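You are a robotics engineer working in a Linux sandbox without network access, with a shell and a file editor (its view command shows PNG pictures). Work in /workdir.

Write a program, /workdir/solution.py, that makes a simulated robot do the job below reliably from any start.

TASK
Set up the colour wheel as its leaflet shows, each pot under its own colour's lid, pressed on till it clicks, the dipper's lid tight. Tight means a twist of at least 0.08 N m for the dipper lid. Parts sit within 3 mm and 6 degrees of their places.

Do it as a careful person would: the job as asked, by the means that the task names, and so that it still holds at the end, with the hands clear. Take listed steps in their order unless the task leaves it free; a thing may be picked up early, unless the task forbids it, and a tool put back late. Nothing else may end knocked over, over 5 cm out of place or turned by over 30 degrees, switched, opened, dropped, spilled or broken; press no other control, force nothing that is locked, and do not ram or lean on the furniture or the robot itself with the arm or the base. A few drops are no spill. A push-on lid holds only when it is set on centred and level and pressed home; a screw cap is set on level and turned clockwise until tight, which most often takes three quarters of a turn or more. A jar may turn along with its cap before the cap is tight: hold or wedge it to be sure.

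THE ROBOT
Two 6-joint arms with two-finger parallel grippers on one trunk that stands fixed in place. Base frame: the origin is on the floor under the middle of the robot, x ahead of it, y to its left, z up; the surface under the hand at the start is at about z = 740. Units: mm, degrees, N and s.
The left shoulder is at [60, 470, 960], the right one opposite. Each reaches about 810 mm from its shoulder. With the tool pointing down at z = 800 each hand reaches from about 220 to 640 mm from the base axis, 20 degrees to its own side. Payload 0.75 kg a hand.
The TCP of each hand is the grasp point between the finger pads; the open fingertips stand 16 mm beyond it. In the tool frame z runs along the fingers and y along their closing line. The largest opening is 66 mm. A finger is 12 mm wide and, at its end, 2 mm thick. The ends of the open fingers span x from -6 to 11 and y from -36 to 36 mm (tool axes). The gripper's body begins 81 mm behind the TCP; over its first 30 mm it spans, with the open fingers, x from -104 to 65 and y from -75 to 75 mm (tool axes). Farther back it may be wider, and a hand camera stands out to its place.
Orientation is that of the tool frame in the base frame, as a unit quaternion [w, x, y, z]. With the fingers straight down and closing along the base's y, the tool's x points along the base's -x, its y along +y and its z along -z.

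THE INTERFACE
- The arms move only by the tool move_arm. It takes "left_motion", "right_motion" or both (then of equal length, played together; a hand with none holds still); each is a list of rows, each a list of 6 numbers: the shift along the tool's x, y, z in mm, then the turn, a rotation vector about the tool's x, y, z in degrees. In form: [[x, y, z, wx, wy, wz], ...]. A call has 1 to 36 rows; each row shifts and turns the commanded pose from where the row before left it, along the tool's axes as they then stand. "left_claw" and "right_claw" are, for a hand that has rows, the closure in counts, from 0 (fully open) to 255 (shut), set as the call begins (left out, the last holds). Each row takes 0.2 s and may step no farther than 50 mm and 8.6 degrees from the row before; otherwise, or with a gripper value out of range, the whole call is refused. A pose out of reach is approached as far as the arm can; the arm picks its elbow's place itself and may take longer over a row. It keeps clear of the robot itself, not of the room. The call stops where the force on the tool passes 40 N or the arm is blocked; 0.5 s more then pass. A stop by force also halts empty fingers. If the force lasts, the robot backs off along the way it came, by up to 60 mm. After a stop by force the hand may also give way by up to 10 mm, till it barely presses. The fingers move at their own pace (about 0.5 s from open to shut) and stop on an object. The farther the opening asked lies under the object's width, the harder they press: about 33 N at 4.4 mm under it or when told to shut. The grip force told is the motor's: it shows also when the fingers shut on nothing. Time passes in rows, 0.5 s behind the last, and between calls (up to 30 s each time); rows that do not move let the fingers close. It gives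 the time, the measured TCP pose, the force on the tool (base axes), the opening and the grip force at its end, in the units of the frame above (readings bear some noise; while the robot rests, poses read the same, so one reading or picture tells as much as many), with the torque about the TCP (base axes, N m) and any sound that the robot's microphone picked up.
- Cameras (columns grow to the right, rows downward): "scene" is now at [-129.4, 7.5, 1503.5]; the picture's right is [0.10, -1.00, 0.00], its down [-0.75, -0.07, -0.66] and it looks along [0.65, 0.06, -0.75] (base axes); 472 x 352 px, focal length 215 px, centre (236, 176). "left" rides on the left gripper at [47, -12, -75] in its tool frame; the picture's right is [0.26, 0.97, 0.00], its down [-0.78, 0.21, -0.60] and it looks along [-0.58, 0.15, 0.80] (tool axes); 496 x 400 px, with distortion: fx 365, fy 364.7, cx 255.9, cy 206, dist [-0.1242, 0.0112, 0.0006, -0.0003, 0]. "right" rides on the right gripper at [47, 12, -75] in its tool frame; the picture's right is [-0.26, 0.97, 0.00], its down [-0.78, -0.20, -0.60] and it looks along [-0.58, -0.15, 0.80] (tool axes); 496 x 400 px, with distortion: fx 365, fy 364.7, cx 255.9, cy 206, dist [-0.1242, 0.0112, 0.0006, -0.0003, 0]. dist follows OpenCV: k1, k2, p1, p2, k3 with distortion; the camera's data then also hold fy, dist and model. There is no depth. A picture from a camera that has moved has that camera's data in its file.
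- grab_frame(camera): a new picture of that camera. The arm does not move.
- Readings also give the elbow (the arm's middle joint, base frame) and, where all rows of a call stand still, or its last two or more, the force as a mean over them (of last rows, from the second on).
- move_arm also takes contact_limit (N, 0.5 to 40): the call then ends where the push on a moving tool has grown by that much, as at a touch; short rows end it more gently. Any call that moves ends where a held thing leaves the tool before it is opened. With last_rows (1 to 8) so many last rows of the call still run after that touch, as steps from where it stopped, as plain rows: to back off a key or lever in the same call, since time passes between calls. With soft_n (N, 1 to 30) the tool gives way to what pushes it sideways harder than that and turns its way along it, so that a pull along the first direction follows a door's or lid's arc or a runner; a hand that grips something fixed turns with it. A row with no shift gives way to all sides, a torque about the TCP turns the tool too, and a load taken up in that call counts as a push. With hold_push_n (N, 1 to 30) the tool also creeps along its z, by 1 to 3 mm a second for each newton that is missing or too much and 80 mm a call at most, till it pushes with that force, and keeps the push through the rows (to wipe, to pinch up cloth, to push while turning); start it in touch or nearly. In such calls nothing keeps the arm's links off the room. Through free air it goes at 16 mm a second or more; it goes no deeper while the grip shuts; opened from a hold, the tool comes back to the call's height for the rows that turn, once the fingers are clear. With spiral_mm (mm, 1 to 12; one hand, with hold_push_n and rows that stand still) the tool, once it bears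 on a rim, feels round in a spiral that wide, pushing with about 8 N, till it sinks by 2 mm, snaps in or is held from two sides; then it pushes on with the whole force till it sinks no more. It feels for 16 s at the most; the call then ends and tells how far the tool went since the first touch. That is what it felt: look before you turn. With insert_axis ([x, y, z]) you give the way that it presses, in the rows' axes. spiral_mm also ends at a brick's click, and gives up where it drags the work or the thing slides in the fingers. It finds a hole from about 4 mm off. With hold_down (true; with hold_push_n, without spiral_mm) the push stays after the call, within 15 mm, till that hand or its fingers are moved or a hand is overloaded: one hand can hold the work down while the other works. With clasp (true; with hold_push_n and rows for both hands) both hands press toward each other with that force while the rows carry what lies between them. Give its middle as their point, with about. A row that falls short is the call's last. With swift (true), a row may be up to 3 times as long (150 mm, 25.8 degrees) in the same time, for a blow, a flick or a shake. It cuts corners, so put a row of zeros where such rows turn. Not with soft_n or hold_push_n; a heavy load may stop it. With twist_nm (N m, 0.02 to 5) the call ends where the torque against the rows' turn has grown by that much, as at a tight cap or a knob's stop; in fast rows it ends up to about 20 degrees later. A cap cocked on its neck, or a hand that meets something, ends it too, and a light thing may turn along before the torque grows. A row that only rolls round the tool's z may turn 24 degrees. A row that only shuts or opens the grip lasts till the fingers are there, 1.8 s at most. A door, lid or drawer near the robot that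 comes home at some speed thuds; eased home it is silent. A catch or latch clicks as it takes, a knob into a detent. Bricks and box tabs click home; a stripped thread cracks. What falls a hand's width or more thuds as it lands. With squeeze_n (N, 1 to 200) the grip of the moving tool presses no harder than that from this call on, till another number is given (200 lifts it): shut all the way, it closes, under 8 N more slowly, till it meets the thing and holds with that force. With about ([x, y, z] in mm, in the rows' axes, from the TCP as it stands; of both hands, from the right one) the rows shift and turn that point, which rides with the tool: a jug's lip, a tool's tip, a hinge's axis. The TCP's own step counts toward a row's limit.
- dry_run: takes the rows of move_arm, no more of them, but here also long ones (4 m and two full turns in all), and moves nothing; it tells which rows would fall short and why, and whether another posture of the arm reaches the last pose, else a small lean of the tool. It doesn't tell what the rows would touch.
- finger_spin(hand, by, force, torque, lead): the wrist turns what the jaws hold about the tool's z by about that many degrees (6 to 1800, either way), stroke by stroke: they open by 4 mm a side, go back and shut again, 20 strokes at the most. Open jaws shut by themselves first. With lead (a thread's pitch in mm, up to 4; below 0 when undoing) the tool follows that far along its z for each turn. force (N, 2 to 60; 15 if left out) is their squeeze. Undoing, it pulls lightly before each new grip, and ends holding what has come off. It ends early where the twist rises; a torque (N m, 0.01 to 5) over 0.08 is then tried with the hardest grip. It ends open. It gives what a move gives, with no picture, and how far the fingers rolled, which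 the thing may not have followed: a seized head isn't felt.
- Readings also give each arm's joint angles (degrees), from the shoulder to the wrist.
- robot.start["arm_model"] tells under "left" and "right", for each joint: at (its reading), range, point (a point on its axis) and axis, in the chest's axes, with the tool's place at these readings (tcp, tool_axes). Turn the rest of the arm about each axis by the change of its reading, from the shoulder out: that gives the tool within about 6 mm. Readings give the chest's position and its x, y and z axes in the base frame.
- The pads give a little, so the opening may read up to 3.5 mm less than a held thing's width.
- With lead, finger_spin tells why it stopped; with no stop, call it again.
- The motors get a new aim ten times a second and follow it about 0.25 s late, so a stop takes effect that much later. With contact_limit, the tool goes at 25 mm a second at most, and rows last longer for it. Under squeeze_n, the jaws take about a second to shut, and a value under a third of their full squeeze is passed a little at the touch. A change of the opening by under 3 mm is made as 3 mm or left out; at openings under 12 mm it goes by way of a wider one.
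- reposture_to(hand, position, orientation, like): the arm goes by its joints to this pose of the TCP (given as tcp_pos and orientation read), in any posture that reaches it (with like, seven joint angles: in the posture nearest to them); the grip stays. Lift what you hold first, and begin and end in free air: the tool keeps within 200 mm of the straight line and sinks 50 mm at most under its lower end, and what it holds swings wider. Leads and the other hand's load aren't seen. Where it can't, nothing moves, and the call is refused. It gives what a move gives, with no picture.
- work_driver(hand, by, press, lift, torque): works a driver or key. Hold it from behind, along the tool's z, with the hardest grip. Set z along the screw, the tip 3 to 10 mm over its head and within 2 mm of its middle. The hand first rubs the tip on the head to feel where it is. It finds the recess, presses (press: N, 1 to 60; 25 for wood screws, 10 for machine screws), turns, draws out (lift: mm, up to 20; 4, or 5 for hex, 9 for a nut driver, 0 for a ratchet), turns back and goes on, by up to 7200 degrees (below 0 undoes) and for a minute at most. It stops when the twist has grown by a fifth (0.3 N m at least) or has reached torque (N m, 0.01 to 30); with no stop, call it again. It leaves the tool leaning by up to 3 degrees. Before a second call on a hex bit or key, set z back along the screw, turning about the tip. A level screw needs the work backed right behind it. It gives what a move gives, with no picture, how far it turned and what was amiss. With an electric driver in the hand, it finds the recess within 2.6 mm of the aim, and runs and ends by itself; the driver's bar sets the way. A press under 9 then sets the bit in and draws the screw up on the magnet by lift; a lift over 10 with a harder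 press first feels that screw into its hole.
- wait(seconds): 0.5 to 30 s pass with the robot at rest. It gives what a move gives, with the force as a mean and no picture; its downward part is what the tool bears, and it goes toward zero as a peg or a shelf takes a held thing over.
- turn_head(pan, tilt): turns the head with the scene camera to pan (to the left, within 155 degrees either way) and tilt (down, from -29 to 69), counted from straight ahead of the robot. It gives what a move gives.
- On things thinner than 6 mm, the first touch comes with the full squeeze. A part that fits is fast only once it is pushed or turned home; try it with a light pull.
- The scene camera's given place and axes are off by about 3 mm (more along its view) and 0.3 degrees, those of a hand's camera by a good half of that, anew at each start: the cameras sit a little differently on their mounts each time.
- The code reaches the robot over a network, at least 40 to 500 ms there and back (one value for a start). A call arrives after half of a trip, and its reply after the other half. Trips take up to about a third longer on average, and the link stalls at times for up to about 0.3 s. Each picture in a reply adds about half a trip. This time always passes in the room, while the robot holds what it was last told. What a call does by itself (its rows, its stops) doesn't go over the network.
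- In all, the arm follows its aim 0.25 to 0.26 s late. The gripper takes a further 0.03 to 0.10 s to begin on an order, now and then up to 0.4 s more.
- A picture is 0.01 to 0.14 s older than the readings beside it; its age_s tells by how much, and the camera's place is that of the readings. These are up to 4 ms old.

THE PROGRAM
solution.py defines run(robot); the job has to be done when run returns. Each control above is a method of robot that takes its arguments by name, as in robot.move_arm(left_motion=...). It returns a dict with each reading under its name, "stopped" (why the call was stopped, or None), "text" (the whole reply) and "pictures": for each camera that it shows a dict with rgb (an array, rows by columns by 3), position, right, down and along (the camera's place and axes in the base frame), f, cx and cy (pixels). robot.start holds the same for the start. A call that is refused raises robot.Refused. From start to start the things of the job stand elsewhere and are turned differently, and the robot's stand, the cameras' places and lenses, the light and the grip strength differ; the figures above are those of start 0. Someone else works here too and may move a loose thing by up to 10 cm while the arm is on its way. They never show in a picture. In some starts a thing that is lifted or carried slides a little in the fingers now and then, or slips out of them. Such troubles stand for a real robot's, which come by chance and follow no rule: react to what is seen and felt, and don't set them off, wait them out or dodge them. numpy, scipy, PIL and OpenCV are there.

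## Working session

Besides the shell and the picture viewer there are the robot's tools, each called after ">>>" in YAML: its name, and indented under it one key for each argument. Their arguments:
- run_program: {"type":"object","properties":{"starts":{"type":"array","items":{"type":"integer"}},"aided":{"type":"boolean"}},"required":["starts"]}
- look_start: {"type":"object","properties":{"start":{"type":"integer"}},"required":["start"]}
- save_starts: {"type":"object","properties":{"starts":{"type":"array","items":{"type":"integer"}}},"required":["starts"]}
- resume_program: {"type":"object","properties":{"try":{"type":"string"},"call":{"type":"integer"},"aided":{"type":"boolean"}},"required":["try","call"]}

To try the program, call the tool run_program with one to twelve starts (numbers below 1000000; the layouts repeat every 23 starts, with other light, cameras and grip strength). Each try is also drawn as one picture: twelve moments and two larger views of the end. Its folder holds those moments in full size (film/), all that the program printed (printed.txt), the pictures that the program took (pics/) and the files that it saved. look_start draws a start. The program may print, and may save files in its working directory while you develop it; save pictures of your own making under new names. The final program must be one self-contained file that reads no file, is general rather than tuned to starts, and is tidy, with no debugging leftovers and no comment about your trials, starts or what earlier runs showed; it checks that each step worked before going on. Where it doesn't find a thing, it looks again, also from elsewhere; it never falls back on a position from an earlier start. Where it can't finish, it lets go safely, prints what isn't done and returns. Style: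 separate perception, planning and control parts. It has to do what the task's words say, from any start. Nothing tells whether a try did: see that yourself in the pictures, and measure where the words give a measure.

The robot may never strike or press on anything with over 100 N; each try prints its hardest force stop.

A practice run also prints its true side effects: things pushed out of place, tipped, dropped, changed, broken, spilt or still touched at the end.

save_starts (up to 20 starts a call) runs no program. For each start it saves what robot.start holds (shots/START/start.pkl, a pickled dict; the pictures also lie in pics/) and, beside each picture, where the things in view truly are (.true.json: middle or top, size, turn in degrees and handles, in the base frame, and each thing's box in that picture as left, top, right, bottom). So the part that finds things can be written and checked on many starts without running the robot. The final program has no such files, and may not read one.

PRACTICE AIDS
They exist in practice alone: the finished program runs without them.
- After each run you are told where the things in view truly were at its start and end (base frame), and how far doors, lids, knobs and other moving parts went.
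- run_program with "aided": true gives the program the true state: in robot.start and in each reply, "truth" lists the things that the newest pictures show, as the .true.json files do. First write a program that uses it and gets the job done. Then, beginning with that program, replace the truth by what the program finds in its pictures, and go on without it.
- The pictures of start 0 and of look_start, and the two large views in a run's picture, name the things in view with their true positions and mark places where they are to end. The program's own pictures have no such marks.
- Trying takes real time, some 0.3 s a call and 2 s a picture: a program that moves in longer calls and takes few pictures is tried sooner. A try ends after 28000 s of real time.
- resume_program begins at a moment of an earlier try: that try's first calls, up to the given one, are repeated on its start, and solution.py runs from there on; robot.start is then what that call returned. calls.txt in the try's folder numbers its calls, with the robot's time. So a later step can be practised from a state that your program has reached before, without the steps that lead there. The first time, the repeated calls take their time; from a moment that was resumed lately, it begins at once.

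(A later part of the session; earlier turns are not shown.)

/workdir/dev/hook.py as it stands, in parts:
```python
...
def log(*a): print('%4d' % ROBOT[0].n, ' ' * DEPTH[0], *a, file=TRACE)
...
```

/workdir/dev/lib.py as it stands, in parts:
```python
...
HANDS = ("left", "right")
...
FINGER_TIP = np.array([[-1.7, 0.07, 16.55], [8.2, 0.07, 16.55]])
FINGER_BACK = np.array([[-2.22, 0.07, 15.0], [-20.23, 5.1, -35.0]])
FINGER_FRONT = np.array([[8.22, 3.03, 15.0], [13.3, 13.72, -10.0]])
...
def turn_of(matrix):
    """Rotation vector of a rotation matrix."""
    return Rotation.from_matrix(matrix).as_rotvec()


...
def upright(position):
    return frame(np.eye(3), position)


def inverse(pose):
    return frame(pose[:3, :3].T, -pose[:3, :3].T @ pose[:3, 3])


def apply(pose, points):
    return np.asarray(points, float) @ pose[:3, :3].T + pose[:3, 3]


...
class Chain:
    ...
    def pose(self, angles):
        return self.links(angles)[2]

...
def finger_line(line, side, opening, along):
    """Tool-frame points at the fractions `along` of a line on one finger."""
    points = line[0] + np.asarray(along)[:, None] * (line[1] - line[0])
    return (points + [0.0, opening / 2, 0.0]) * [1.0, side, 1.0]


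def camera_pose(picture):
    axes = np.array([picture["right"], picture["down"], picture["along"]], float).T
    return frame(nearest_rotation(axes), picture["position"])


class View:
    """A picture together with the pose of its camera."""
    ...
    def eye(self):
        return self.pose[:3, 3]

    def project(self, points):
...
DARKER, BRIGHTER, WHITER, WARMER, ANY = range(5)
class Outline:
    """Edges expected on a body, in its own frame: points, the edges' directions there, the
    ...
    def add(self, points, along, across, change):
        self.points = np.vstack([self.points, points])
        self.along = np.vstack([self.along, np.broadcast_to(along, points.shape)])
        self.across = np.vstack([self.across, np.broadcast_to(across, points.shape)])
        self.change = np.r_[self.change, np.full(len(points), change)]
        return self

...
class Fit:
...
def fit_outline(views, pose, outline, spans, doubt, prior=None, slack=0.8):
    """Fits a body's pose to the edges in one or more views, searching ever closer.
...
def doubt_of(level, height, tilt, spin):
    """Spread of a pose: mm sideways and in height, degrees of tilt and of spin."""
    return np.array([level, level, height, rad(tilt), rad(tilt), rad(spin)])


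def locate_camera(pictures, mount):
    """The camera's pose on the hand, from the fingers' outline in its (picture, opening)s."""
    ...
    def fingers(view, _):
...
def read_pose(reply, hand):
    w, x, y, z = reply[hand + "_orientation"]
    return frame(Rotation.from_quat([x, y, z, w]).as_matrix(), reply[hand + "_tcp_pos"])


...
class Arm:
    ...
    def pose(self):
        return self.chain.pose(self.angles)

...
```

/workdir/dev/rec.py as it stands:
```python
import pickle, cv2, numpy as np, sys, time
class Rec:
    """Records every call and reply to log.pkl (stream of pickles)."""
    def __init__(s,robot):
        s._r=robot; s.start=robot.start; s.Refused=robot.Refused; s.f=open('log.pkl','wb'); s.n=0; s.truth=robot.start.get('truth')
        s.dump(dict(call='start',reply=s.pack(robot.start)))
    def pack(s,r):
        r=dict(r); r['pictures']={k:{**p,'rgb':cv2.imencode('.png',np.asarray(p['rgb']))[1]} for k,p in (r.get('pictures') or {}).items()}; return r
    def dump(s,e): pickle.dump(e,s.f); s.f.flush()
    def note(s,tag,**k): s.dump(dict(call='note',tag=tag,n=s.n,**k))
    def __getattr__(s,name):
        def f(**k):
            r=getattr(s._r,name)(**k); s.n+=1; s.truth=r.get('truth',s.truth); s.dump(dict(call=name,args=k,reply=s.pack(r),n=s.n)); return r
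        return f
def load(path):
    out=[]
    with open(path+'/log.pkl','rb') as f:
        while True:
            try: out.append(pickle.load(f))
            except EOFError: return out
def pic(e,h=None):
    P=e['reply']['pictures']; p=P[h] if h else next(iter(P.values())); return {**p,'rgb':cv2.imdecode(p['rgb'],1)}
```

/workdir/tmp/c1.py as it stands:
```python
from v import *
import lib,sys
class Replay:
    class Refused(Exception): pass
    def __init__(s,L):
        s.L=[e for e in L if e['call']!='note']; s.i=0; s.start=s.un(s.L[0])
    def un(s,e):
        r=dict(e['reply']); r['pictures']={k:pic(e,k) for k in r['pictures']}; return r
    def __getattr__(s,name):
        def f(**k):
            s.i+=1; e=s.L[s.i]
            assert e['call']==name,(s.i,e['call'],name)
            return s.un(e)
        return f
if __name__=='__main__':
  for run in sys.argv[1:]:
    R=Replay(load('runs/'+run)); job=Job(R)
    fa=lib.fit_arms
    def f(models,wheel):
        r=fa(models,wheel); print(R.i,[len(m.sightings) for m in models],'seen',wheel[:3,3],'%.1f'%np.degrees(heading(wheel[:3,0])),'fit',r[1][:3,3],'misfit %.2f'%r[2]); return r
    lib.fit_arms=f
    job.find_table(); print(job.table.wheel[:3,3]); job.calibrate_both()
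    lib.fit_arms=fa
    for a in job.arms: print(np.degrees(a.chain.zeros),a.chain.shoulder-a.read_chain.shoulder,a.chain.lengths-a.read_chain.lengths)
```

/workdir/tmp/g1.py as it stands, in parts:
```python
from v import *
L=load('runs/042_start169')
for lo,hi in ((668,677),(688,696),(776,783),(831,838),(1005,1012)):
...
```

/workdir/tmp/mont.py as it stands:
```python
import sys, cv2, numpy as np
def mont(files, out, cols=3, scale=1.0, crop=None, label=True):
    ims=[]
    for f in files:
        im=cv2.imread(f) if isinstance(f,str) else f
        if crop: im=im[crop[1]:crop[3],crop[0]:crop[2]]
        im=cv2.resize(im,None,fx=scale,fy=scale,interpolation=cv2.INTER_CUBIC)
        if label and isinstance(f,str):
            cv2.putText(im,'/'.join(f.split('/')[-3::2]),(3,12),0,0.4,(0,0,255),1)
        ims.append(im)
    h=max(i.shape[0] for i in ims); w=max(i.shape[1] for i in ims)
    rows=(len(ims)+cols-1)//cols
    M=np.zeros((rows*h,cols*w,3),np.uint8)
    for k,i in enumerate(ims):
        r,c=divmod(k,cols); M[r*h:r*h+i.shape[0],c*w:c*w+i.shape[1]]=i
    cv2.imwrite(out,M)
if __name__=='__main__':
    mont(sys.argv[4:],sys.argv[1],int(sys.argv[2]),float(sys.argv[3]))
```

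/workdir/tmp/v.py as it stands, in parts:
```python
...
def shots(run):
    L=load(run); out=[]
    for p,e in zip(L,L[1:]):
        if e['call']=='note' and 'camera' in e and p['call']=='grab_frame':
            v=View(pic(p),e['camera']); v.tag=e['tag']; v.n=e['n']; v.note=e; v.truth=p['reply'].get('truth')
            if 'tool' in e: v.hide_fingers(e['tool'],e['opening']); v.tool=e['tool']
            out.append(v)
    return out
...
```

```bash
cd /workdir && timeout 500 python3 tmp/c1.py 042_start169
```

```text
[513.96 -90.96 769.  ]
8 [1] seen [513.01 -87.83 769.  ] -2.8 fit [507.11 -98.89 769.  ] misfit 0.00
10 [2] seen [507.21 -98.14 769.  ] -1.5 fit [507.04 -96.9  769.01] misfit 0.33
12 [3] seen [507.49 -96.52 769.  ] -0.5 fit [507.45 -97.5  769.01] misfit 0.92
14 [4] seen [508.12 -97.19 769.  ] -0.6 fit [507.94 -96.6  769.01] misfit 1.08
16 [5] seen [507.52 -96.93 769.  ] -0.4 fit [508.3  -97.07 769.01] misfit 1.18
18 [6] seen [508.28 -97.48 769.  ] -0.4 fit [508.22 -96.8  769.01] misfit 1.26
20 [7] seen [507.93 -97.07 769.  ] -0.4 fit [508.19 -97.05 769.01] misfit 1.29
22 [8] seen [508.19 -96.96 769.  ] -0.3 fit [508.23 -97.02 769.01] misfit 1.34
24 [9] seen [508.26 -97.02 769.  ] -0.3 fit [508.24 -96.99 769.01] misfit 1.34
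28 [1] seen [510.47 -87.64 769.  ] -0.2 fit [509.49 -84.7  769.  ] misfit 0.04
30 [2] seen [509.44 -88.32 769.  ] -0.4 fit [510.61 -88.63 769.01] misfit 0.26
32 [3] seen [509.69 -88.95 769.  ] -3.5 fit [510.18 -89.08 769.01] misfit 0.42
34 [4] seen [508.76 -89.82 769.  ] -3.1 fit [509.02 -89.34 769.02] misfit 0.53
36 [5] seen [506.43 -88.   769.  ] -2.0 fit [506.67 -89.18 769.04] misfit 0.67
38 [6] seen [507.47 -88.39 769.  ] -1.0 fit [506.37 -89.47 769.05] misfit 0.65
40 [7] seen [505.88 -89.6  769.  ] -1.1 fit [506.48 -89.23 769.05] misfit 0.73
42 [8] seen [506.44 -89.79 769.  ] -0.9 fit [506.58 -89.33 769.05] misfit 0.78
44 [9] seen [506.05 -89.21 769.  ] -0.8 fit [506.08 -89.48 769.06] misfit 0.77
48 [9, 9] seen [508.29 -96.56 769.  ] -0.2 fit [506.89 -94.31 769.08] misfit 1.57
[-0.04 -0.18 -0.25 -1.99 -0.47 -2.38] [-0.04  2.13 -0.82] [-0.74 -0.14  0.04]
[-0.26  0.16 -0.61  0.36  1.12 -0.  ] [ 0.04 -2.14 -3.41] [-2.25 -1.27  0.42]
```

```bash
cd /workdir && cat src/b_view.py
```

```text
# ======================================================================================
# Perception: pictures and edges
# ======================================================================================

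def finger_line(line, side, opening, along):
    """Tool-frame points at the fractions `along` of a line on one finger."""
    points = line[0] + np.asarray(along)[:, None] * (line[1] - line[0])
    return (points + [0.0, opening / 2, 0.0]) * [1.0, side, 1.0]


def camera_pose(picture):
    axes = np.array([picture["right"], picture["down"], picture["along"]], float).T
    return frame(nearest_rotation(axes), picture["position"])


class View:
    """A picture together with the pose of its camera."""

    def __init__(self, picture, pose):
        self.image = np.asarray(picture["rgb"], np.float32)
        self.focal = np.array([picture["f"], picture.get("fy", picture["f"])], float)
        self.centre = np.array([picture["cx"], picture["cy"]], float) - 0.5
        self.distortion = np.array(picture.get("dist", np.zeros(5)), float)
        self.pose = pose
        self.open = np.ones(self.image.shape[:2], np.float32)

    @property
    def eye(self):
        return self.pose[:3, 3]

    def project(self, points):
        local = (points - self.eye) @ self.pose[:3, :3]
        depth = np.maximum(local[..., 2], 1e-3)
        x, y = local[..., 0] / depth, local[..., 1] / depth
        k1, k2, p1, p2, k3 = self.distortion
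        r2 = np.minimum(x * x + y * y, 2.5)
        gain = 1 + r2 * (k1 + r2 * (k2 + r2 * k3))
        bent = np.stack([x * gain + 2 * p1 * x * y + p2 * (r2 + 2 * x * x),
                         y * gain + 2 * p2 * x * y + p1 * (r2 + 2 * y * y)], -1)
        return np.clip(bent * self.focal + self.centre, -1e4, 1e4)

    def rays(self, pixels):
        """Unit directions, in base axes, of the lines of sight through the pixels."""
        pixels = np.asarray(pixels, float)
        matrix = np.diag([*self.focal, 1.0])
        matrix[:2, 2] = self.centre
        flat = cv2.undistortPointsIter(pixels.reshape(-1, 1, 2), matrix, self.distortion,
                                       None, None, (3, 30, 1e-9)).reshape(pixels.shape)
        return unit(np.concatenate([flat, np.ones_like(flat[..., :1])], -1)) @ self.pose[:3, :3].T

    def on_level(self, pixels, z):
        rays = self.rays(pixels)
        return self.eye + rays * (z - self.eye[2]) / np.minimum(rays[..., 2:], -1e-3)

    def sample(self, pixels, layer=None):
        """Values of the picture, or of a layer of its size, at a list or grid of pixels."""
        grid = np.asarray(pixels, np.float32)
        if grid.ndim == 2:
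            return self.sample(grid[None], layer)[0]
        return cv2.remap(self.image if layer is None else layer, grid[..., 0], grid[..., 1],
                         cv2.INTER_LINEAR, borderMode=cv2.BORDER_CONSTANT)

    def shows(self, points):
        return self.sample(self.project(points), self.open) > 0.99

    def without(self, bodies):
        """This view with the convex outlines of some sets of points marked as covered."""
        other = copy.copy(self)
        other.open = self.open.copy()
        for points in bodies:
            if ((points - self.eye) @ self.pose[:3, 2]).min() > 20:
                hull = cv2.convexHull(np.round(self.project(points)).astype(np.int32))
                cv2.fillConvexPoly(other.open, hull, 0.0)
                cv2.polylines(other.open, [hull], True, 0.0, 3)
        return other

    def hide_fingers(self, tool, opening):
        for side in (-1, 1):
            outline = np.vstack([finger_line(FINGER_FRONT, side, opening, np.linspace(2.8, 0, 12)),
                                 finger_line(FINGER_TIP, side, opening, [1.0, 0.0]),
                                 finger_line(FINGER_BACK, side, opening, np.linspace(0, 1.6, 12))])
            pixels = self.project(apply(tool, outline))
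            corner = [pixels[0, 0] + side * 500, pixels[-1, 1] + 500]
            polygon = np.round(np.vstack([pixels, corner])).astype(np.int32)
            cv2.fillPoly(self.open, [polygon], 0.0)
            cv2.polylines(self.open, [polygon], True, 0.0, 5)


def warmth(colours):
    """High on bright wood, low on the grey mat."""
    return 1.5 * np.log(colours[..., 0] + 10) - np.log(colours[..., 2] + 10)


def edge_field(colours, seen):
    """For each point of a picture a complex number, of size 1 on a clear edge, whose angle is twice
    that of the way across the edge, counted from down the picture to its right."""
    colours = cv2.GaussianBlur(np.log(colours + 10), (0, 0), 0.7)
    slope = np.gradient(colours, axis=0) + 1j * np.gradient(colours, axis=1)
    return (slope ** 2).sum(2) / ((np.abs(slope) ** 2).sum(2) + 0.003) * cv2.erode(seen, np.ones((7, 7)))


class Overhead:
    """A view redrawn as from straight above, on a square grid round a centre and on its level."""

    def __init__(self, view, centre, half, pitch):
        self.pitch, self.centre = pitch, centre
        self.grid = self.offsets(half) + centre
        pixels = view.project(self.grid)
        self.colours = view.sample(pixels)
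        self.seen = (view.sample(pixels, view.open) > 0.99).astype(np.float32)

    def offsets(self, half):
        return square_grid(half, self.pitch)

    def mean(self, layer, zone):
        """A layer's mean over a zone round each point, and the share of the zone in view."""
        kernel = (zone / zone.sum()).astype(np.float32)
        total, cover = (cv2.filter2D(a.astype(np.float32), -1, kernel, borderType=cv2.BORDER_CONSTANT)
                        for a in (layer * self.seen, self.seen))
        return total / (cover + 1e-3), cover

    def contrast(self, layer, high, low, least=1.0):
        """How much a layer is higher in one zone than in another; it fades where less than the
        share `least` of them is in view."""
        (first, first_cover), (second, second_cover) = self.mean(layer, high), self.mean(layer, low)
        return (first - second) * np.clip(np.minimum(first_cover, second_cover) / least, 0, 1) ** 4

    def roundness(self, inner, outer):
        """How well edges run along a ring round each point, from -1 to 1."""
        edges = edge_field(self.colours, self.seen)
        offsets = self.offsets(outer) @ [1, 1j, 0]
        zone = (np.abs(offsets) > inner) & (np.abs(offsets) < outer)
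        kernel = zone * np.exp(2j * np.angle(offsets)) / zone.sum()
        return sum(cv2.filter2D(part(edges).astype(np.float32), -1, part(kernel).astype(np.float32),
                                borderType=cv2.BORDER_CONSTANT) for part in (np.real, np.imag))

    def peak(self, layer, reach=np.inf):
        """A layer's highest value within reach of the centre, and its place."""
        layer = np.where(np.abs(self.grid - self.centre).max(2) <= reach, layer, -np.inf)
        index = np.unravel_index(layer.argmax(), layer.shape)
        return layer[index], self.grid[index]


DARKER, BRIGHTER, WHITER, WARMER, ANY = range(5)


class Outline:
    """Edges expected on a body, in its own frame: points, the edges' directions there, the
    way across them, and how the picture changes when going that way."""

    def __init__(self):
        self.points, self.along, self.across = np.zeros((3, 0, 3))
        self.change = np.zeros(0, int)

    def add(self, points, along, across, change):
        self.points = np.vstack([self.points, points])
        self.along = np.vstack([self.along, np.broadcast_to(along, points.shape)])
        self.across = np.vstack([self.across, np.broadcast_to(across, points.shape)])
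        self.change = np.r_[self.change, np.full(len(points), change)]
        return self

    def add_circle(self, centre, radius, count, change, keep=None):
        points, outward = ring(radius, count)
        if keep is not None:
            points, outward = points[keep(outward)], outward[keep(outward)]
        return self.add(points + centre, np.cross(UP, outward), outward, change)


def find_edges(view, pose, outline, span):
    """Looks up to `span` pixels across each point of a posed outline for its edge.
    Gives the edges' pixels, their normals, which were in view and which were found."""
    points = apply(pose, outline.points)
    pixels = view.project(points)
    along = view.project(points + 0.05 * unit(outline.along) @ pose[:3, :3].T) - pixels
    across = view.project(points + 0.05 * outline.across @ pose[:3, :3].T) - pixels
    normals = unit(along[:, ::-1] * [1, -1])
    normals *= np.where((normals * across).sum(1) < 0, -1, 1)[:, None]
    offsets = np.arange(-span - 3, span + 3.1, 0.5)
    probes = pixels[:, None] + offsets[None, :, None] * normals[:, None]
    clear = view.sample(probes, view.open) > 0.99
    slope = 2 * gaussian_filter1d(view.sample(probes), 2, axis=1, order=1)
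    inside = view.sample(pixels - 3 * normals)
    lacking = inside.max(1, keepdims=True) - inside + 1.0
    whitening = (slope * (lacking / lacking.sum(1, keepdims=True))[:, None]).sum(2)
    choices = [-slope.mean(2), slope.mean(2), whitening, slope[..., 0] - slope[..., 2], np.sqrt((slope ** 2).mean(2))]
    strength = np.choose(outline.change[:, None], choices)
    before, middle, after = strength[:, 5:-7], strength[:, 6:-6], strength[:, 7:-5]
    peak = (middle >= before) & (middle > after) & (middle > 2.0) & clear[:, 3:-9] & clear[:, 9:-3]
    enough = np.maximum(8.0, 0.5 * np.where(peak, middle, 0).max(1, keepdims=True))
    score = np.where(peak, np.minimum(middle, enough) * np.exp(-(offsets[6:-6] / span) ** 2), 0)
    best = score.argmax(1)
    a, b, c = (s[np.arange(len(best)), best] for s in (before, middle, after))
    distance = offsets[best + 6] + 0.25 * np.clip((a - c) / np.minimum(a - 2 * b + c, -1e-6), -2, 2)
    in_view = clear[:, len(offsets) // 2]
    return pixels + distance[:, None] * normals, normals, in_view, in_view & (score.max(1) > 0)


class Fit:
    """A fitted pose, with how many outline points were in view and how many lay on edges."""

    def __init__(self, pose, in_view, matched):
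        self.pose, self.in_view, self.matched = pose, in_view, matched

    @property
    def share(self):
        return self.matched / max(self.in_view, 1)


def fit_outline(views, pose, outline, spans, doubt, prior=None, slack=0.8):
    """Fits a body's pose to the edges in one or more views, searching ever closer.
    `doubt` is the spread of the prior pose: shifts and turns along the base axes, or a matrix
    with one such step in each column.
    `outline` may be a function of the view and the pose, for edges that depend on them.
    An edge within `slack` pixels of its place counts as a match."""
    prior = pose if prior is None else prior
    stiffness = np.diag(1 / np.square(doubt)) if np.ndim(doubt) == 1 else np.linalg.inv(doubt @ doubt.T)
    in_view, errors = 0, np.zeros(0)
    for span in spans:
        sightings, in_view = [], 0
        for view in views:
            shape = outline(view, pose) if callable(outline) else outline
            pixels, normals, visible, found = find_edges(view, pose, shape, span)
            sightings.append((view, shape.points[found], pixels[found], normals[found]))
            in_view += visible.sum()

        def misfit(trial):
            return np.concatenate([((view.project(apply(trial, points)) - pixels) * normals).sum(1)
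                                   for view, points, pixels, normals in sightings])

        scale = max(0.75 * slack, span / 3)
        for _ in range(3):
            errors = misfit(pose)
            slopes = np.stack([(misfit(nudged(pose, step)) - errors) / step.sum()
                               for step in np.diag([0.01] * 3 + [1e-4] * 3)], 1)
            weights = 1 / (1 + (errors / scale) ** 2) ** 2 / (2 * scale) ** 2
            pull = slopes.T @ (weights * errors) + stiffness @ step_between(prior, pose)
            pose = nudged(pose, -np.linalg.solve(slopes.T @ (slopes * weights[:, None]) + stiffness, pull))
        errors = misfit(pose)
    return Fit(pose, in_view, int((np.abs(errors) < slack).sum()))


def doubt_of(level, height, tilt, spin):
    """Spread of a pose: mm sideways and in height, degrees of tilt and of spin."""
    return np.array([level, level, height, rad(tilt), rad(tilt), rad(spin)])


def locate_camera(pictures, mount):
    """The camera's pose on the hand, from the fingers' outline in its (picture, opening)s."""
    views = {View(picture, mount): opening for picture, opening in pictures}

    def fingers(view, _):
        outline = Outline()
        for side in (-1, 1):
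            for line, ends, across in ((FINGER_TIP, (0.2, 0.8), (0, -side, 1)),
                                       (FINGER_BACK, (0, 1), (-1, -side, 0)),
                                       (FINGER_FRONT, (0, 1), (1, 0, 1))):
                points = finger_line(line, side, views[view], np.linspace(*ends, 8))
                outline.add(points, points[1] - points[0], across, BRIGHTER)
        return outline

    fit = fit_outline(list(views), np.eye(4), fingers, (16, 10, 6, 3, 2), doubt_of(3, 3, 0.01, 0.01))
    return inverse(fit.pose) @ mount


# ======================================================================================
# Perception: the mat and the wheel
# ======================================================================================

def search_mat(view, centre):
    """The pose of the grey mat, which lies under the given point, on the wooden table."""
    plan = Overhead(view, np.r_[centre[:2], MAT_Z], 800, 6.0)
    best = (-np.inf, None)
    for spin in rad(np.arange(-12, 13, 2)):
        off = (np.abs(plan.offsets(480) @ turn_z(spin))[..., :2] - MAT_HALF).max(2)
        score, place = plan.peak(plan.contrast(warmth(plan.colours), abs(off - 14) < 12, abs(off + 14) < 12, 0.5), 300)
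        best = max(best, (score, frame(turn_z(spin), place)), key=lambda found: found[0])
    return best[1]


def mat_outline():
    outline = Outline()
    for outward in direction(np.arange(4) * np.pi / 2):
        along = np.cross(UP, outward)
        spread = np.abs(along[:2]) @ MAT_HALF - 15
        points = outward * np.r_[MAT_HALF, 0.0] + np.arange(-spread, spread, 12)[:, None] * along
        outline.add(points, along, outward, WARMER)
    return outline


def well_direction(colour):
    """Direction of a colour's well in the wheel's frame, whose x points at the yellow dot."""
    return direction(-COLOURS.index(colour) * np.pi / 4)


def wheel_outline(empty_wells=COLOURS, empty_socket=True, dots=True):
    outline = Outline().add_circle(0.0, WHEEL_RADIUS, 160, DARKER)
    for colour in empty_wells:
        outline.add_circle(WELL_RING * well_direction(colour), WELL_RADIUS, 36, BRIGHTER)
    for colour in DOTTED if dots else ():
        outline.add_circle(DOT_RING * well_direction(colour), DOT_RADIUS, 20, ANY)
    for normal in direction(np.pi / 6 + np.arange(6 if empty_socket else 0) * np.pi / 3):
        along = np.cross(UP, normal)
        outline.add(SOCKET_APOTHEM * normal + np.linspace(-11, 11, 10)[:, None] * along,
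                    along, normal, BRIGHTER)
    return outline


def search_wheel(view, guess, reach, empty_wells=COLOURS):
    """Finds the bright wheel and its dark wells within `reach` of a guessed pose and within a
    sixteenth of a turn.  Gives its pose and its contrast, about 1 at best."""
    plan = Overhead(view, guess[:3, 3], reach + WHEEL_RADIUS + 14, 1.5)
    light = np.log(plan.colours.mean(2) + 10)
    wood = (plan.colours[..., 0] > 1.15 * plan.colours[..., 2]).astype(np.float32)
    radius = np.linalg.norm(plan.offsets(23), axis=2)
    well = (np.tanh(2 * plan.contrast(light, abs(radius - 20) < 2.5, radius < 14))
            * plan.mean(wood, radius < 22.5)[0] ** 4)
    radius = np.linalg.norm(plan.offsets(WHEEL_RADIUS + 14), axis=2) - WHEEL_RADIUS
    rim = np.tanh(4 * plan.contrast(warmth(plan.colours), abs(radius + 7) < 5, abs(radius - 8) < 5, least=0.3))
    best = (-np.inf, guess)
    for spin in rad(np.arange(-21, 24, 3)):
        rotation = turn_z(spin) @ guess[:3, :3]
        shifts = [np.round(WELL_RING / plan.pitch * rotation @ well_direction(c)).astype(int) for c in empty_wells]
        total = (3 * rim + sum(np.roll(well, -shift[:2], (0, 1)) for shift in shifts)) / (3 + len(shifts))
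        score, place = plan.peak(total - 0.02 * abs(spin), reach)
        best = max(best, (score, frame(rotation, place)), key=lambda found: found[0])
    return best[1], best[0]


def recognise_wheel(view, guess, outline, spans, least):
    """The wheel's pose near a guess, where at least so many points of its outline match; None if it
    isn't there.  It is also sought up to a centimetre off, where a match has to be a clear one."""
    doubt, prior = doubt_of(6, 1.0, 0.3, 4), levelled(guess, WHEEL_Z)
    fit = fit_outline([view], guess, outline, spans, doubt, prior)
    if fit.share < 0.55:
        fits = [fit_outline([view], shifted(guess, step), outline, (12, 6, 3, 2), doubt, prior)
                for step in ring(7.0, 6)[0]]
        fit, least = max(fits, key=lambda fit: fit.matched), max(least, 40)
    return fit.pose if fit.matched >= least and fit.share >= 0.55 else None


def orient_wheel(views, pose):
    """Turns a wheel pose by eighths so that its x points at the yellow dot."""
    spots = np.vstack([np.zeros((1, 3)), ring(2.5, 6)[0]])
    tints = np.zeros((8, 3))
    for view in views:
        for index, colour in enumerate(COLOURS):
            dot = apply(pose, DOT_RING * well_direction(colour) + spots)
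            wood = apply(pose, DOT_RING * turn_z(0.2) @ well_direction(colour) + spots)
            if view.shows(np.vstack([dot, wood])).all():
                dot, wood = (np.log(view.sample(view.project(p)).mean(0) + 10) for p in (dot, wood))
                tints[index] += dot - wood
    tints -= tints.mean(1, keepdims=True)
    expected = {"yellow": (0.3, 0.5, -0.8), "red": (0.8, -0.6, -0.2), "blue": (-0.6, -0.2, 0.8)}
    scores = [sum(tints[(COLOURS.index(colour) + k) % 8] @ expected[colour] for colour in DOTTED)
              for k in range(8)]
    return pose @ frame(turn_z(-np.argmax(scores) * np.pi / 4), 0.0)


def sight_bare_wheel(view, guess, oriented):
    """The empty wheel's pose as a camera sees it whose own pose is far from sure; None if it
    isn't there.  Unless the guess is `oriented`, its turn is found from the dots."""
    doubt = doubt_of(10, 10, 5, 5)
    pose, contrast = search_wheel(view, guess, 140)
    if contrast < 0.3:
        return None
    pose = fit_outline([view], pose, wheel_outline(empty_socket=False, dots=False), (14, 10, 6, 4), doubt).pose
    fit = fit_outline([view], pose if oriented else orient_wheel([view], pose), wheel_outline(), (8, 5, 3, 2), doubt)
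    return fit.pose if fit.matched > 120 and fit.share > 0.55 else None


ArmModel = namedtuple("ArmModel", "chain mount sightings")
ARM_DOUBT = np.r_[rad([1.0, 0.6, 0.6, 2.5, 2.0, 4.0]), [1.5] * 3, 1.2, 1.2, 0.4, [0.3] * 3, rad([0.2] * 3)]


def fit_arms(models, wheel):
    """Fits the errors of one arm or both to their sightings of the wheel, each being joint angles
    and the wheel's pose as seen from the camera.  Gives each arm's true chain and camera mount,
    the wheel's pose and the greatest misfit in mm."""
    spread = np.r_[doubt_of(30, 0.2, 0.05, 10), np.tile(ARM_DOUBT, len(models))]
    weights = np.outer([2.5 / max(1.0, np.linalg.norm(seen[:3, 3]) / 200)
                        for model in models for _, seen in model.sightings], [1, 1, 1, 150, 150, 150])

    def unpack(scaled):
        errors = scaled * spread
        return ([(model.chain.corrected(own[:12]), nudged(model.mount, own[12:]))
                 for model, own in zip(models, errors[6:].reshape(len(models), -1))], nudged(wheel, errors[:6]))

    def steps(scaled):
        truths, true_wheel = unpack(scaled)
        return np.array([step_between(true_wheel, chain.pose(angles) @ mount @ seen)
                         for model, (chain, mount) in zip(models, truths) for angles, seen in model.sightings])

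    best = least_squares(lambda scaled: np.r_[scaled, (steps(scaled) * weights).ravel()], np.zeros(len(spread)),
                         method="lm", xtol=1e-4, ftol=1e-4).x
    return (*unpack(best), np.abs(steps(best)[:, :3]).max())
```

```bash
cd /workdir && cat > tmp/g2.py <<'E'
from v import *
V=shots('runs/042_start169')
ims=[]
for v in V:
    if v.n in (668,774,792,829,847,800):
        im=cv2.resize(v.image[...,::-1].astype(np.uint8),None,fx=1.2,fy=1.2)
        op=v.note['opening']
        for side in (-1,1):
            for seg in (FINGER_TIP,FINGER_BACK,FINGER_FRONT):
                p=np.c_[seg[:,0],side*(op/2+seg[:,1]),seg[:,2]]
                px=(v.project(apply(v.tool,p))+0.5)*1.2-0.5
                cv2.line(im,tuple(np.round(px[0]*16).astype(int)),tuple(np.round(px[1]*16).astype(int)),(0,0,255),1,cv2.LINE_AA,4)
        cv2.putText(im,str(v.n),(3,14),0,0.5,(0,0,255),1); ims.append(im)
cv2.imwrite('tmp/o.png',np.vstack([np.hstack(ims[:3]),np.hstack(ims[3:6])]))
E
python3 tmp/g2.py
```

```text
(no output)
```

View /workdir/tmp/o.png

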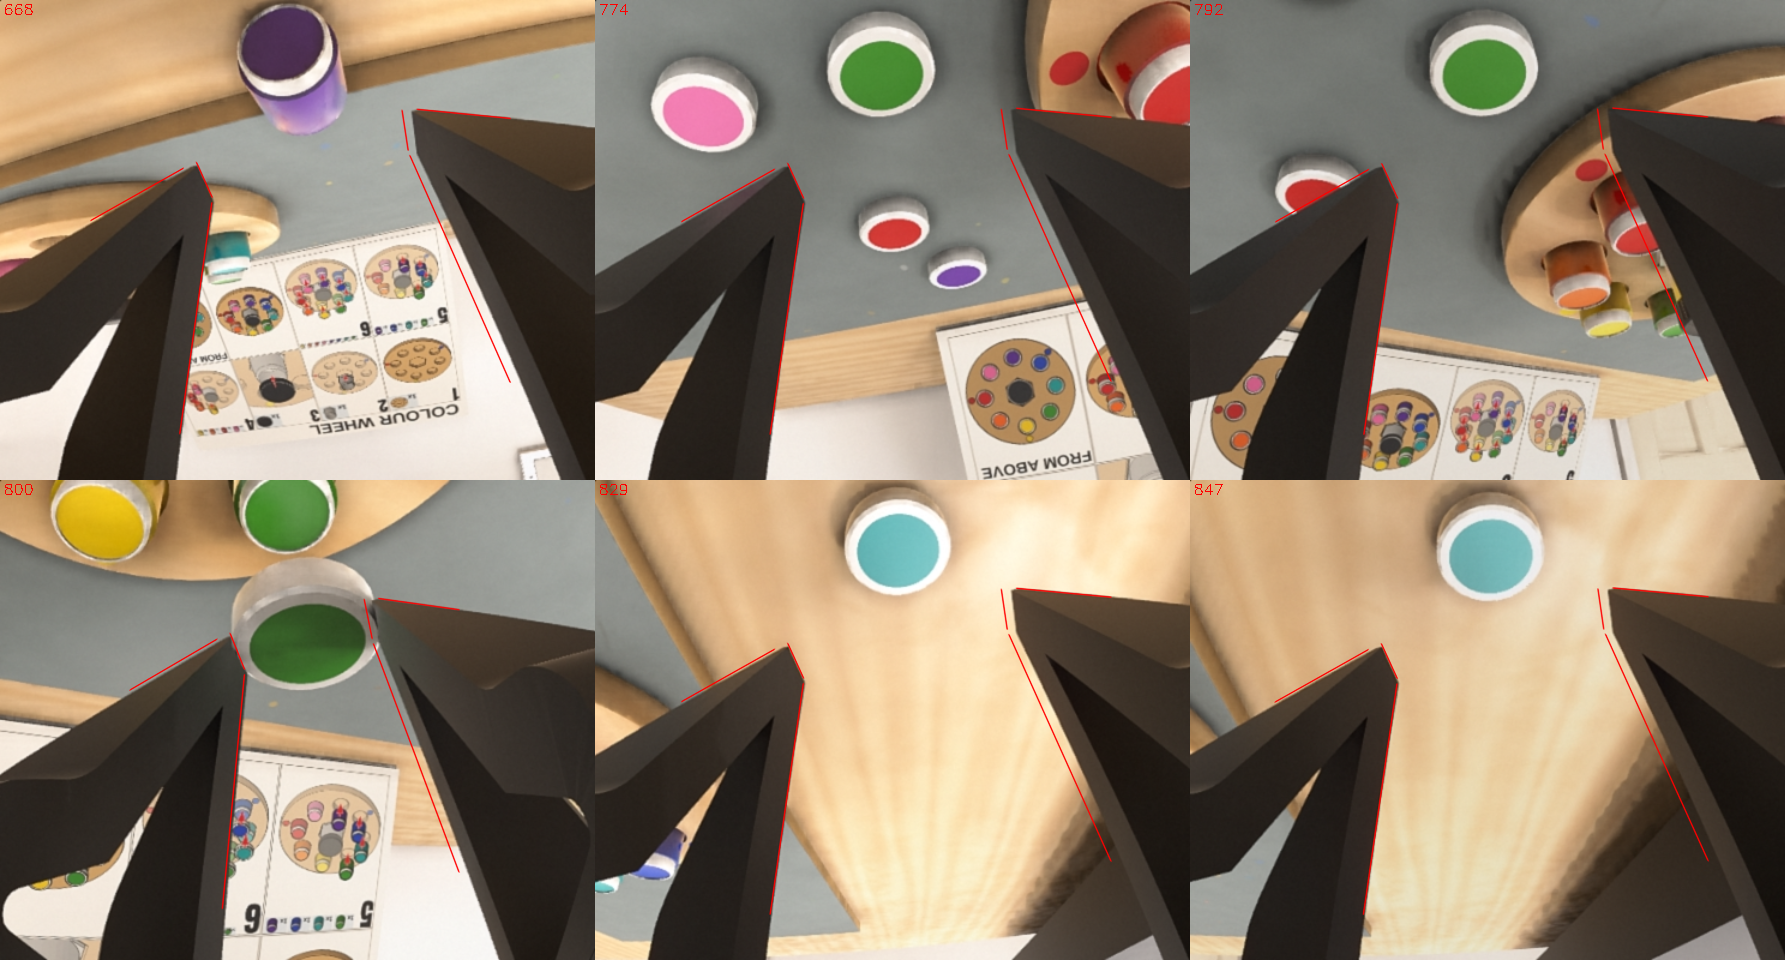

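```bash
cd /workdir && cat > tmp/g3.py <<'E'
from v import *
import glob,pickle,os
def head(path,n=90):
    out=[]
    with open(path+'/log.pkl','rb') as f:
        while len(out)<n:
            try: out.append(pickle.load(f))
            except EOFError: break
    return out
C=[]
for r in sorted(glob.glob('runs/03[3-9]_*')+glob.glob('runs/04*')):
    if not os.path.exists(r+'/log.pkl'): continue
    L=head(r); st=L[0]['reply']
    if not all(h in st['pictures'] for h in HANDS): continue
    for h in HANDS:
        mount=inverse(read_pose(st,h))@camera_pose(st['pictures'][h])
        pics=[(st['pictures'][h],st[h+'_gripper_width'])]; op=None
        for e in L[1:]:
            if e['call']=='move_arm': op=e['reply'][h+'_gripper_width']
            if e['call']=='grab_frame' and e['args']['camera']==h: pics.append((e['reply']['pictures'][h],op))
        if len(pics)>=9: C.append(dict(run=r,hand=h,mount=mount,pics=pics[:10]))
pickle.dump(C,open('tmp/fingers.pkl','wb')); print(len(C))
E
python3 tmp/g3.py; ls -la tmp/fingers.pkl
cat > tmp/g4.py <<'E'
from v import *
import pickle,lib
C=pickle.load(open('tmp/fingers.pkl','rb'))
def un(p): return {**p,'rgb':cv2.imdecode(p['rgb'],1)}
fo=lib.fit_outline; F=[]
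def spy(*a,**k):
    f=fo(*a,**k); F.append(f); return f
lib.fit_outline=spy
for c in C:
    P=[(un(p),o) for p,o in c['pics']]
    m=locate_camera(P[:2],c['mount']); f=F[-1]
    m2=locate_camera(P,c['mount']); f2=F[-1]
    if f.share<0.9 or np.abs(m-m2).max()>0.4: print(c['run'],c['hand'],(m-c['mount'])[:3,3],f.matched,f.in_view,'| all',(m2-c['mount'])[:3,3],'%.2f'%f2.share)
print(np.percentile([f.share for f in F[::2]],(0,5,25,50,100)))
E
python3 tmp/g4.py
```

```text
155
-rw-r--r-- 1 agent agent 440389422 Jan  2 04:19 tmp/fingers.pkl
runs/033_start27 right [-1.48 -0.7   3.02] 81 96 | all [-1.48 -0.7   3.  ] 0.85
runs/033_start32 right [-1.54  0.81  2.29] 85 96 | all [-1.56  0.82  2.38] 0.93
runs/033_start39 right [-1.1   0.89 -3.45] 36 96 | all [-2.05  1.02 -3.78] 0.51
runs/033_start42 right [ 0.08 -1.57  1.09] 83 96 | all [ 0.1  -1.57  0.99] 0.89
runs/034_start26 left [1.85 0.44 0.51] 84 96 | all [1.88 0.43 0.5 ] 0.88
runs/035_start26 left [1.86 0.43 0.51] 84 96 | all [1.87 0.43 0.54] 0.87
runs/036_start52 left [ 1.13  1.3  -2.8 ] 84 96 | all [ 1.11  1.3  -2.92] 0.97
runs/036_start59 right [-0.56 -1.94  3.35] 63 96 | all [-0.46 -1.95  3.84] 0.78
runs/037_start116 right [-2.21  0.08  1.56] 31 96 | all [-2.76  0.06  1.62] 0.33
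runs/037_start120 right [-0.8   3.06 -1.14] 84 96 | all [-0.78  3.08 -1.16] 0.94
runs/037_start121 right [ 1.41  0.68 -0.01] 72 96 | all [ 1.38  0.68 -0.25] 0.94
runs/037_start122 left [ 1.95  0.69 -2.73] 63 96 | all [ 1.89  0.66 -3.25] 0.69
runs/037_start125 left [-1.15 -1.03 -0.07] 79 96 | all [-1.2  -1.01 -0.14] 0.92
runs/037_start125 right [ 3.74  0.09 -4.67] 84 96 | all [ 3.73  0.08 -4.72] 0.93
runs/037_start137 left [-1.14  1.57  0.14] 85 96 | all [-1.13  1.56  0.11] 0.90
runs/038_start145 left [ 0.12 -0.27  0.31] 61 96 | all [ 0.13 -0.27  0.05] 0.68
runs/041_start154 right [-1.43 -1.21  2.51] 64 96 | all [-1.55 -1.18  2.05] 0.72
runs/041_start155 left [ 1.68 -0.58  0.54] 76 96 | all [ 1.74 -0.62  0.5 ] 0.78
runs/041_start155 right [-1.26  2.78  5.08] 89 96 | all [-0.03  2.23  2.1 ] 0.48
runs/041_start160 right [-2.02  0.07  3.25] 84 96 | all [-2.01  0.07  3.3 ] 0.90
runs/042_start164 right [ 0.26 -1.67  2.03] 61 96 | all [ 0.25 -1.67  2.31] 0.64
runs/042_start169 right [-1.46  0.04 -0.48] 40 96 | all [-3.07 -1.74  3.49] 0.67
runs/042_start170 right [-0.19 -0.82  2.59] 85 96 | all [-0.19 -0.82  2.6 ] 0.85
[0.32 0.72 0.95 0.97 1.  ]
```

```bash
cd /workdir && cat > tmp/g5.py <<'E'
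from v import *
import pickle,lib,time,itertools
C=pickle.load(open('tmp/fingers.pkl','rb'))
def un(p): return {**p,'rgb':cv2.imdecode(p['rgb'],1)}
def fits(pictures,mount,starts,spans,doubt):
    views = {View(picture, mount): opening for picture, opening in pictures}
    def fingers(view, _):
        outline = Outline()
        for side in (-1, 1):
            for line, ends, across in ((FINGER_TIP, (0.2, 0.8), (0, -side, 1)),
                                       (FINGER_BACK, (0, 1), (-1, -side, 0)),
                                       (FINGER_FRONT, (0, 1), (1, 0, 1))):
                points = finger_line(line, side, views[view], np.linspace(*ends, 8))
                outline.add(points, points[1] - points[0], across, BRIGHTER)
        return outline
    return [fit_outline(list(views), upright(s), fingers, spans, doubt, np.eye(4)) for s in starts]
if __name__=='__main__':
  S=np.array(list(itertools.product((0,-3.,3),(0,-2.5,2.5),(0,-4,4.))))
  out=[]
  for c in C:
    P=[(un(p),o) for p,o in c['pics'][:2]]
    t=time.time()
    f0=fits(P,c['mount'],[np.zeros(3)],(16,10,6,3,2),doubt_of(3,3,.01,.01))[0]
    F=fits(P,c['mount'],S,(12,6,3,2),doubt_of(3,3,.01,.01)); b=max(F,key=lambda f:f.matched)
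    hits=sum(np.abs(f.pose-b.pose).max()<0.4 for f in F)
    out.append((b.share,hits,*b.pose[:3,3]))
    if b.share<0.85 or np.abs(f0.pose-b.pose).max()>0.4:
        print(c['run'],c['hand'],f0.pose[:3,3],f0.matched,'| best',b.pose[:3,3],b.matched,hits,'%.1fs'%(time.time()-t),[o for _,o in P])
  out=np.array(out); print(np.percentile(out,(0,5,25,50,100),axis=0), out[:,2:].std(0))
E
timeout 570 python3 tmp/g5.py
```

```text
runs/033_start39 right [ 1.1  -0.89  3.45] 36 | best [ 4.29 -2.14 -2.19] 96 5 0.4s [66.0, 66.0]
runs/036_start59 right [ 0.56  1.94 -3.35] 63 | best [ 0.51  1.94 -3.52] 74 10 0.4s [66.1, 66.1]
runs/037_start116 right [ 2.21 -0.08 -1.56] 31 | best [ 5.6  -0.07 -1.54] 94 3 0.4s [65.9, 65.9]
runs/037_start121 right [-1.41 -0.68  0.01] 72 | best [-1.4  -0.68  0.02] 74 16 0.4s [66.0, 66.0]
runs/037_start122 left [-1.95 -0.69  2.73] 63 | best [-1.94 -0.69  2.74] 66 12 0.4s [66.0, 66.0]
runs/037_start125 left [1.15 1.03 0.07] 79 | best [1.15 1.03 0.07] 79 12 0.4s [66.0, 66.0]
runs/038_start145 left [-0.12  0.27 -0.31] 61 | best [-0.14  0.26 -0.43] 67 16 0.4s [65.9, 65.9]
runs/041_start154 right [ 1.43  1.21 -2.51] 64 | best [ 1.45  1.2  -2.4 ] 66 9 0.4s [65.9, 65.9]
runs/042_start164 right [-0.26  1.67 -2.03] 61 | best [-0.61  1.42 -2.65] 62 3 0.4s [66.0, 66.0]
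runs/042_start169 right [ 1.46 -0.04  0.48] 40 | best [ 3.05  1.75 -3.43] 90 8 0.4s [65.9, 65.9]
[[ 0.65  3.   -3.73 -3.06 -5.08]
 [ 0.86  7.   -2.3  -2.01 -2.99]
 [ 0.96 11.   -0.98 -0.96 -1.52]
 [ 0.98 13.    0.05 -0.06 -0.29]
 [ 1.   19.    5.6   2.68  4.99]] [1.57 1.2  1.81]
```

```bash
cd /workdir && cat > tmp/g6.py <<'E'
from g5 import *
S=np.array(list(itertools.product((0,-3.,3),(0,-2.5,2.5),(0,-4,4.))))
ims=[]
for c in C:
    if (c['run'][5:],c['hand']) not in [('037_start122','left'),('038_start145','left'),('041_start154','right'),('042_start164','right')]: continue
    P=[(un(p),o) for p,o in c['pics'][:2]]
    b=max(fits(P,c['mount'],S,(12,6,3,2),doubt_of(3,3,.01,.01)),key=lambda f:f.matched)
    b2=max(fits(P,c['mount'],S,(12,6,3,2),doubt_of(3,3,1,1)),key=lambda f:f.matched)
    print(c['run'],b.pose[:3,3],b.matched,b2.pose[:3,3],np.degrees(turn_of(b2.pose[:3,:3])),b2.matched,[ (p['f'],p['cx'],p['cy']) for p,_ in P][:1])
    v=View(P[1][0],inverse(b.pose)@c['mount']); op=P[1][1]; k=1.9
    im=cv2.resize(np.clip(v.image[60:330,:,::-1]*1.5,0,255).astype(np.uint8),None,fx=k,fy=k)
    for side in (-1,1):
        for seg in (FINGER_TIP,FINGER_BACK,FINGER_FRONT):
            for px in (v.project(finger_line(seg,side,op,np.linspace(0,1,8)))+0.5-[0,60])*k-0.5:
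                cv2.circle(im,tuple(np.round(px*16).astype(int)),16,(0,0,255),-1,cv2.LINE_AA,4)
    ims.append(im)
cv2.imwrite('tmp/o.png',np.vstack([np.hstack(ims[:2]),np.hstack(ims[2:4])]))
E
python3 tmp/g6.py
```

```text
runs/037_start122 [-1.94 -0.69  2.74] 66 [-1.91 -0.54  3.04] [-0.11  0.03  0.28] 89 [(365.0, 255.9, 206.0)]
runs/038_start145 [-0.14  0.26 -0.43] 67 [-0.17  0.39 -0.48] [-0.1  -0.01  0.33] 95 [(365.0, 255.9, 206.0)]
runs/041_start154 [ 1.45  1.2  -2.4 ] 66 [ 1.57  1.04 -2.22] [-0.02  0.12 -0.38] 88 [(365.0, 255.9, 206.0)]
runs/042_start164 [-0.61  1.42 -2.65] 62 [-0.25  1.52 -2.75] [ 0.12  0.08 -0.37] 93 [(365.0, 255.9, 206.0)]
```

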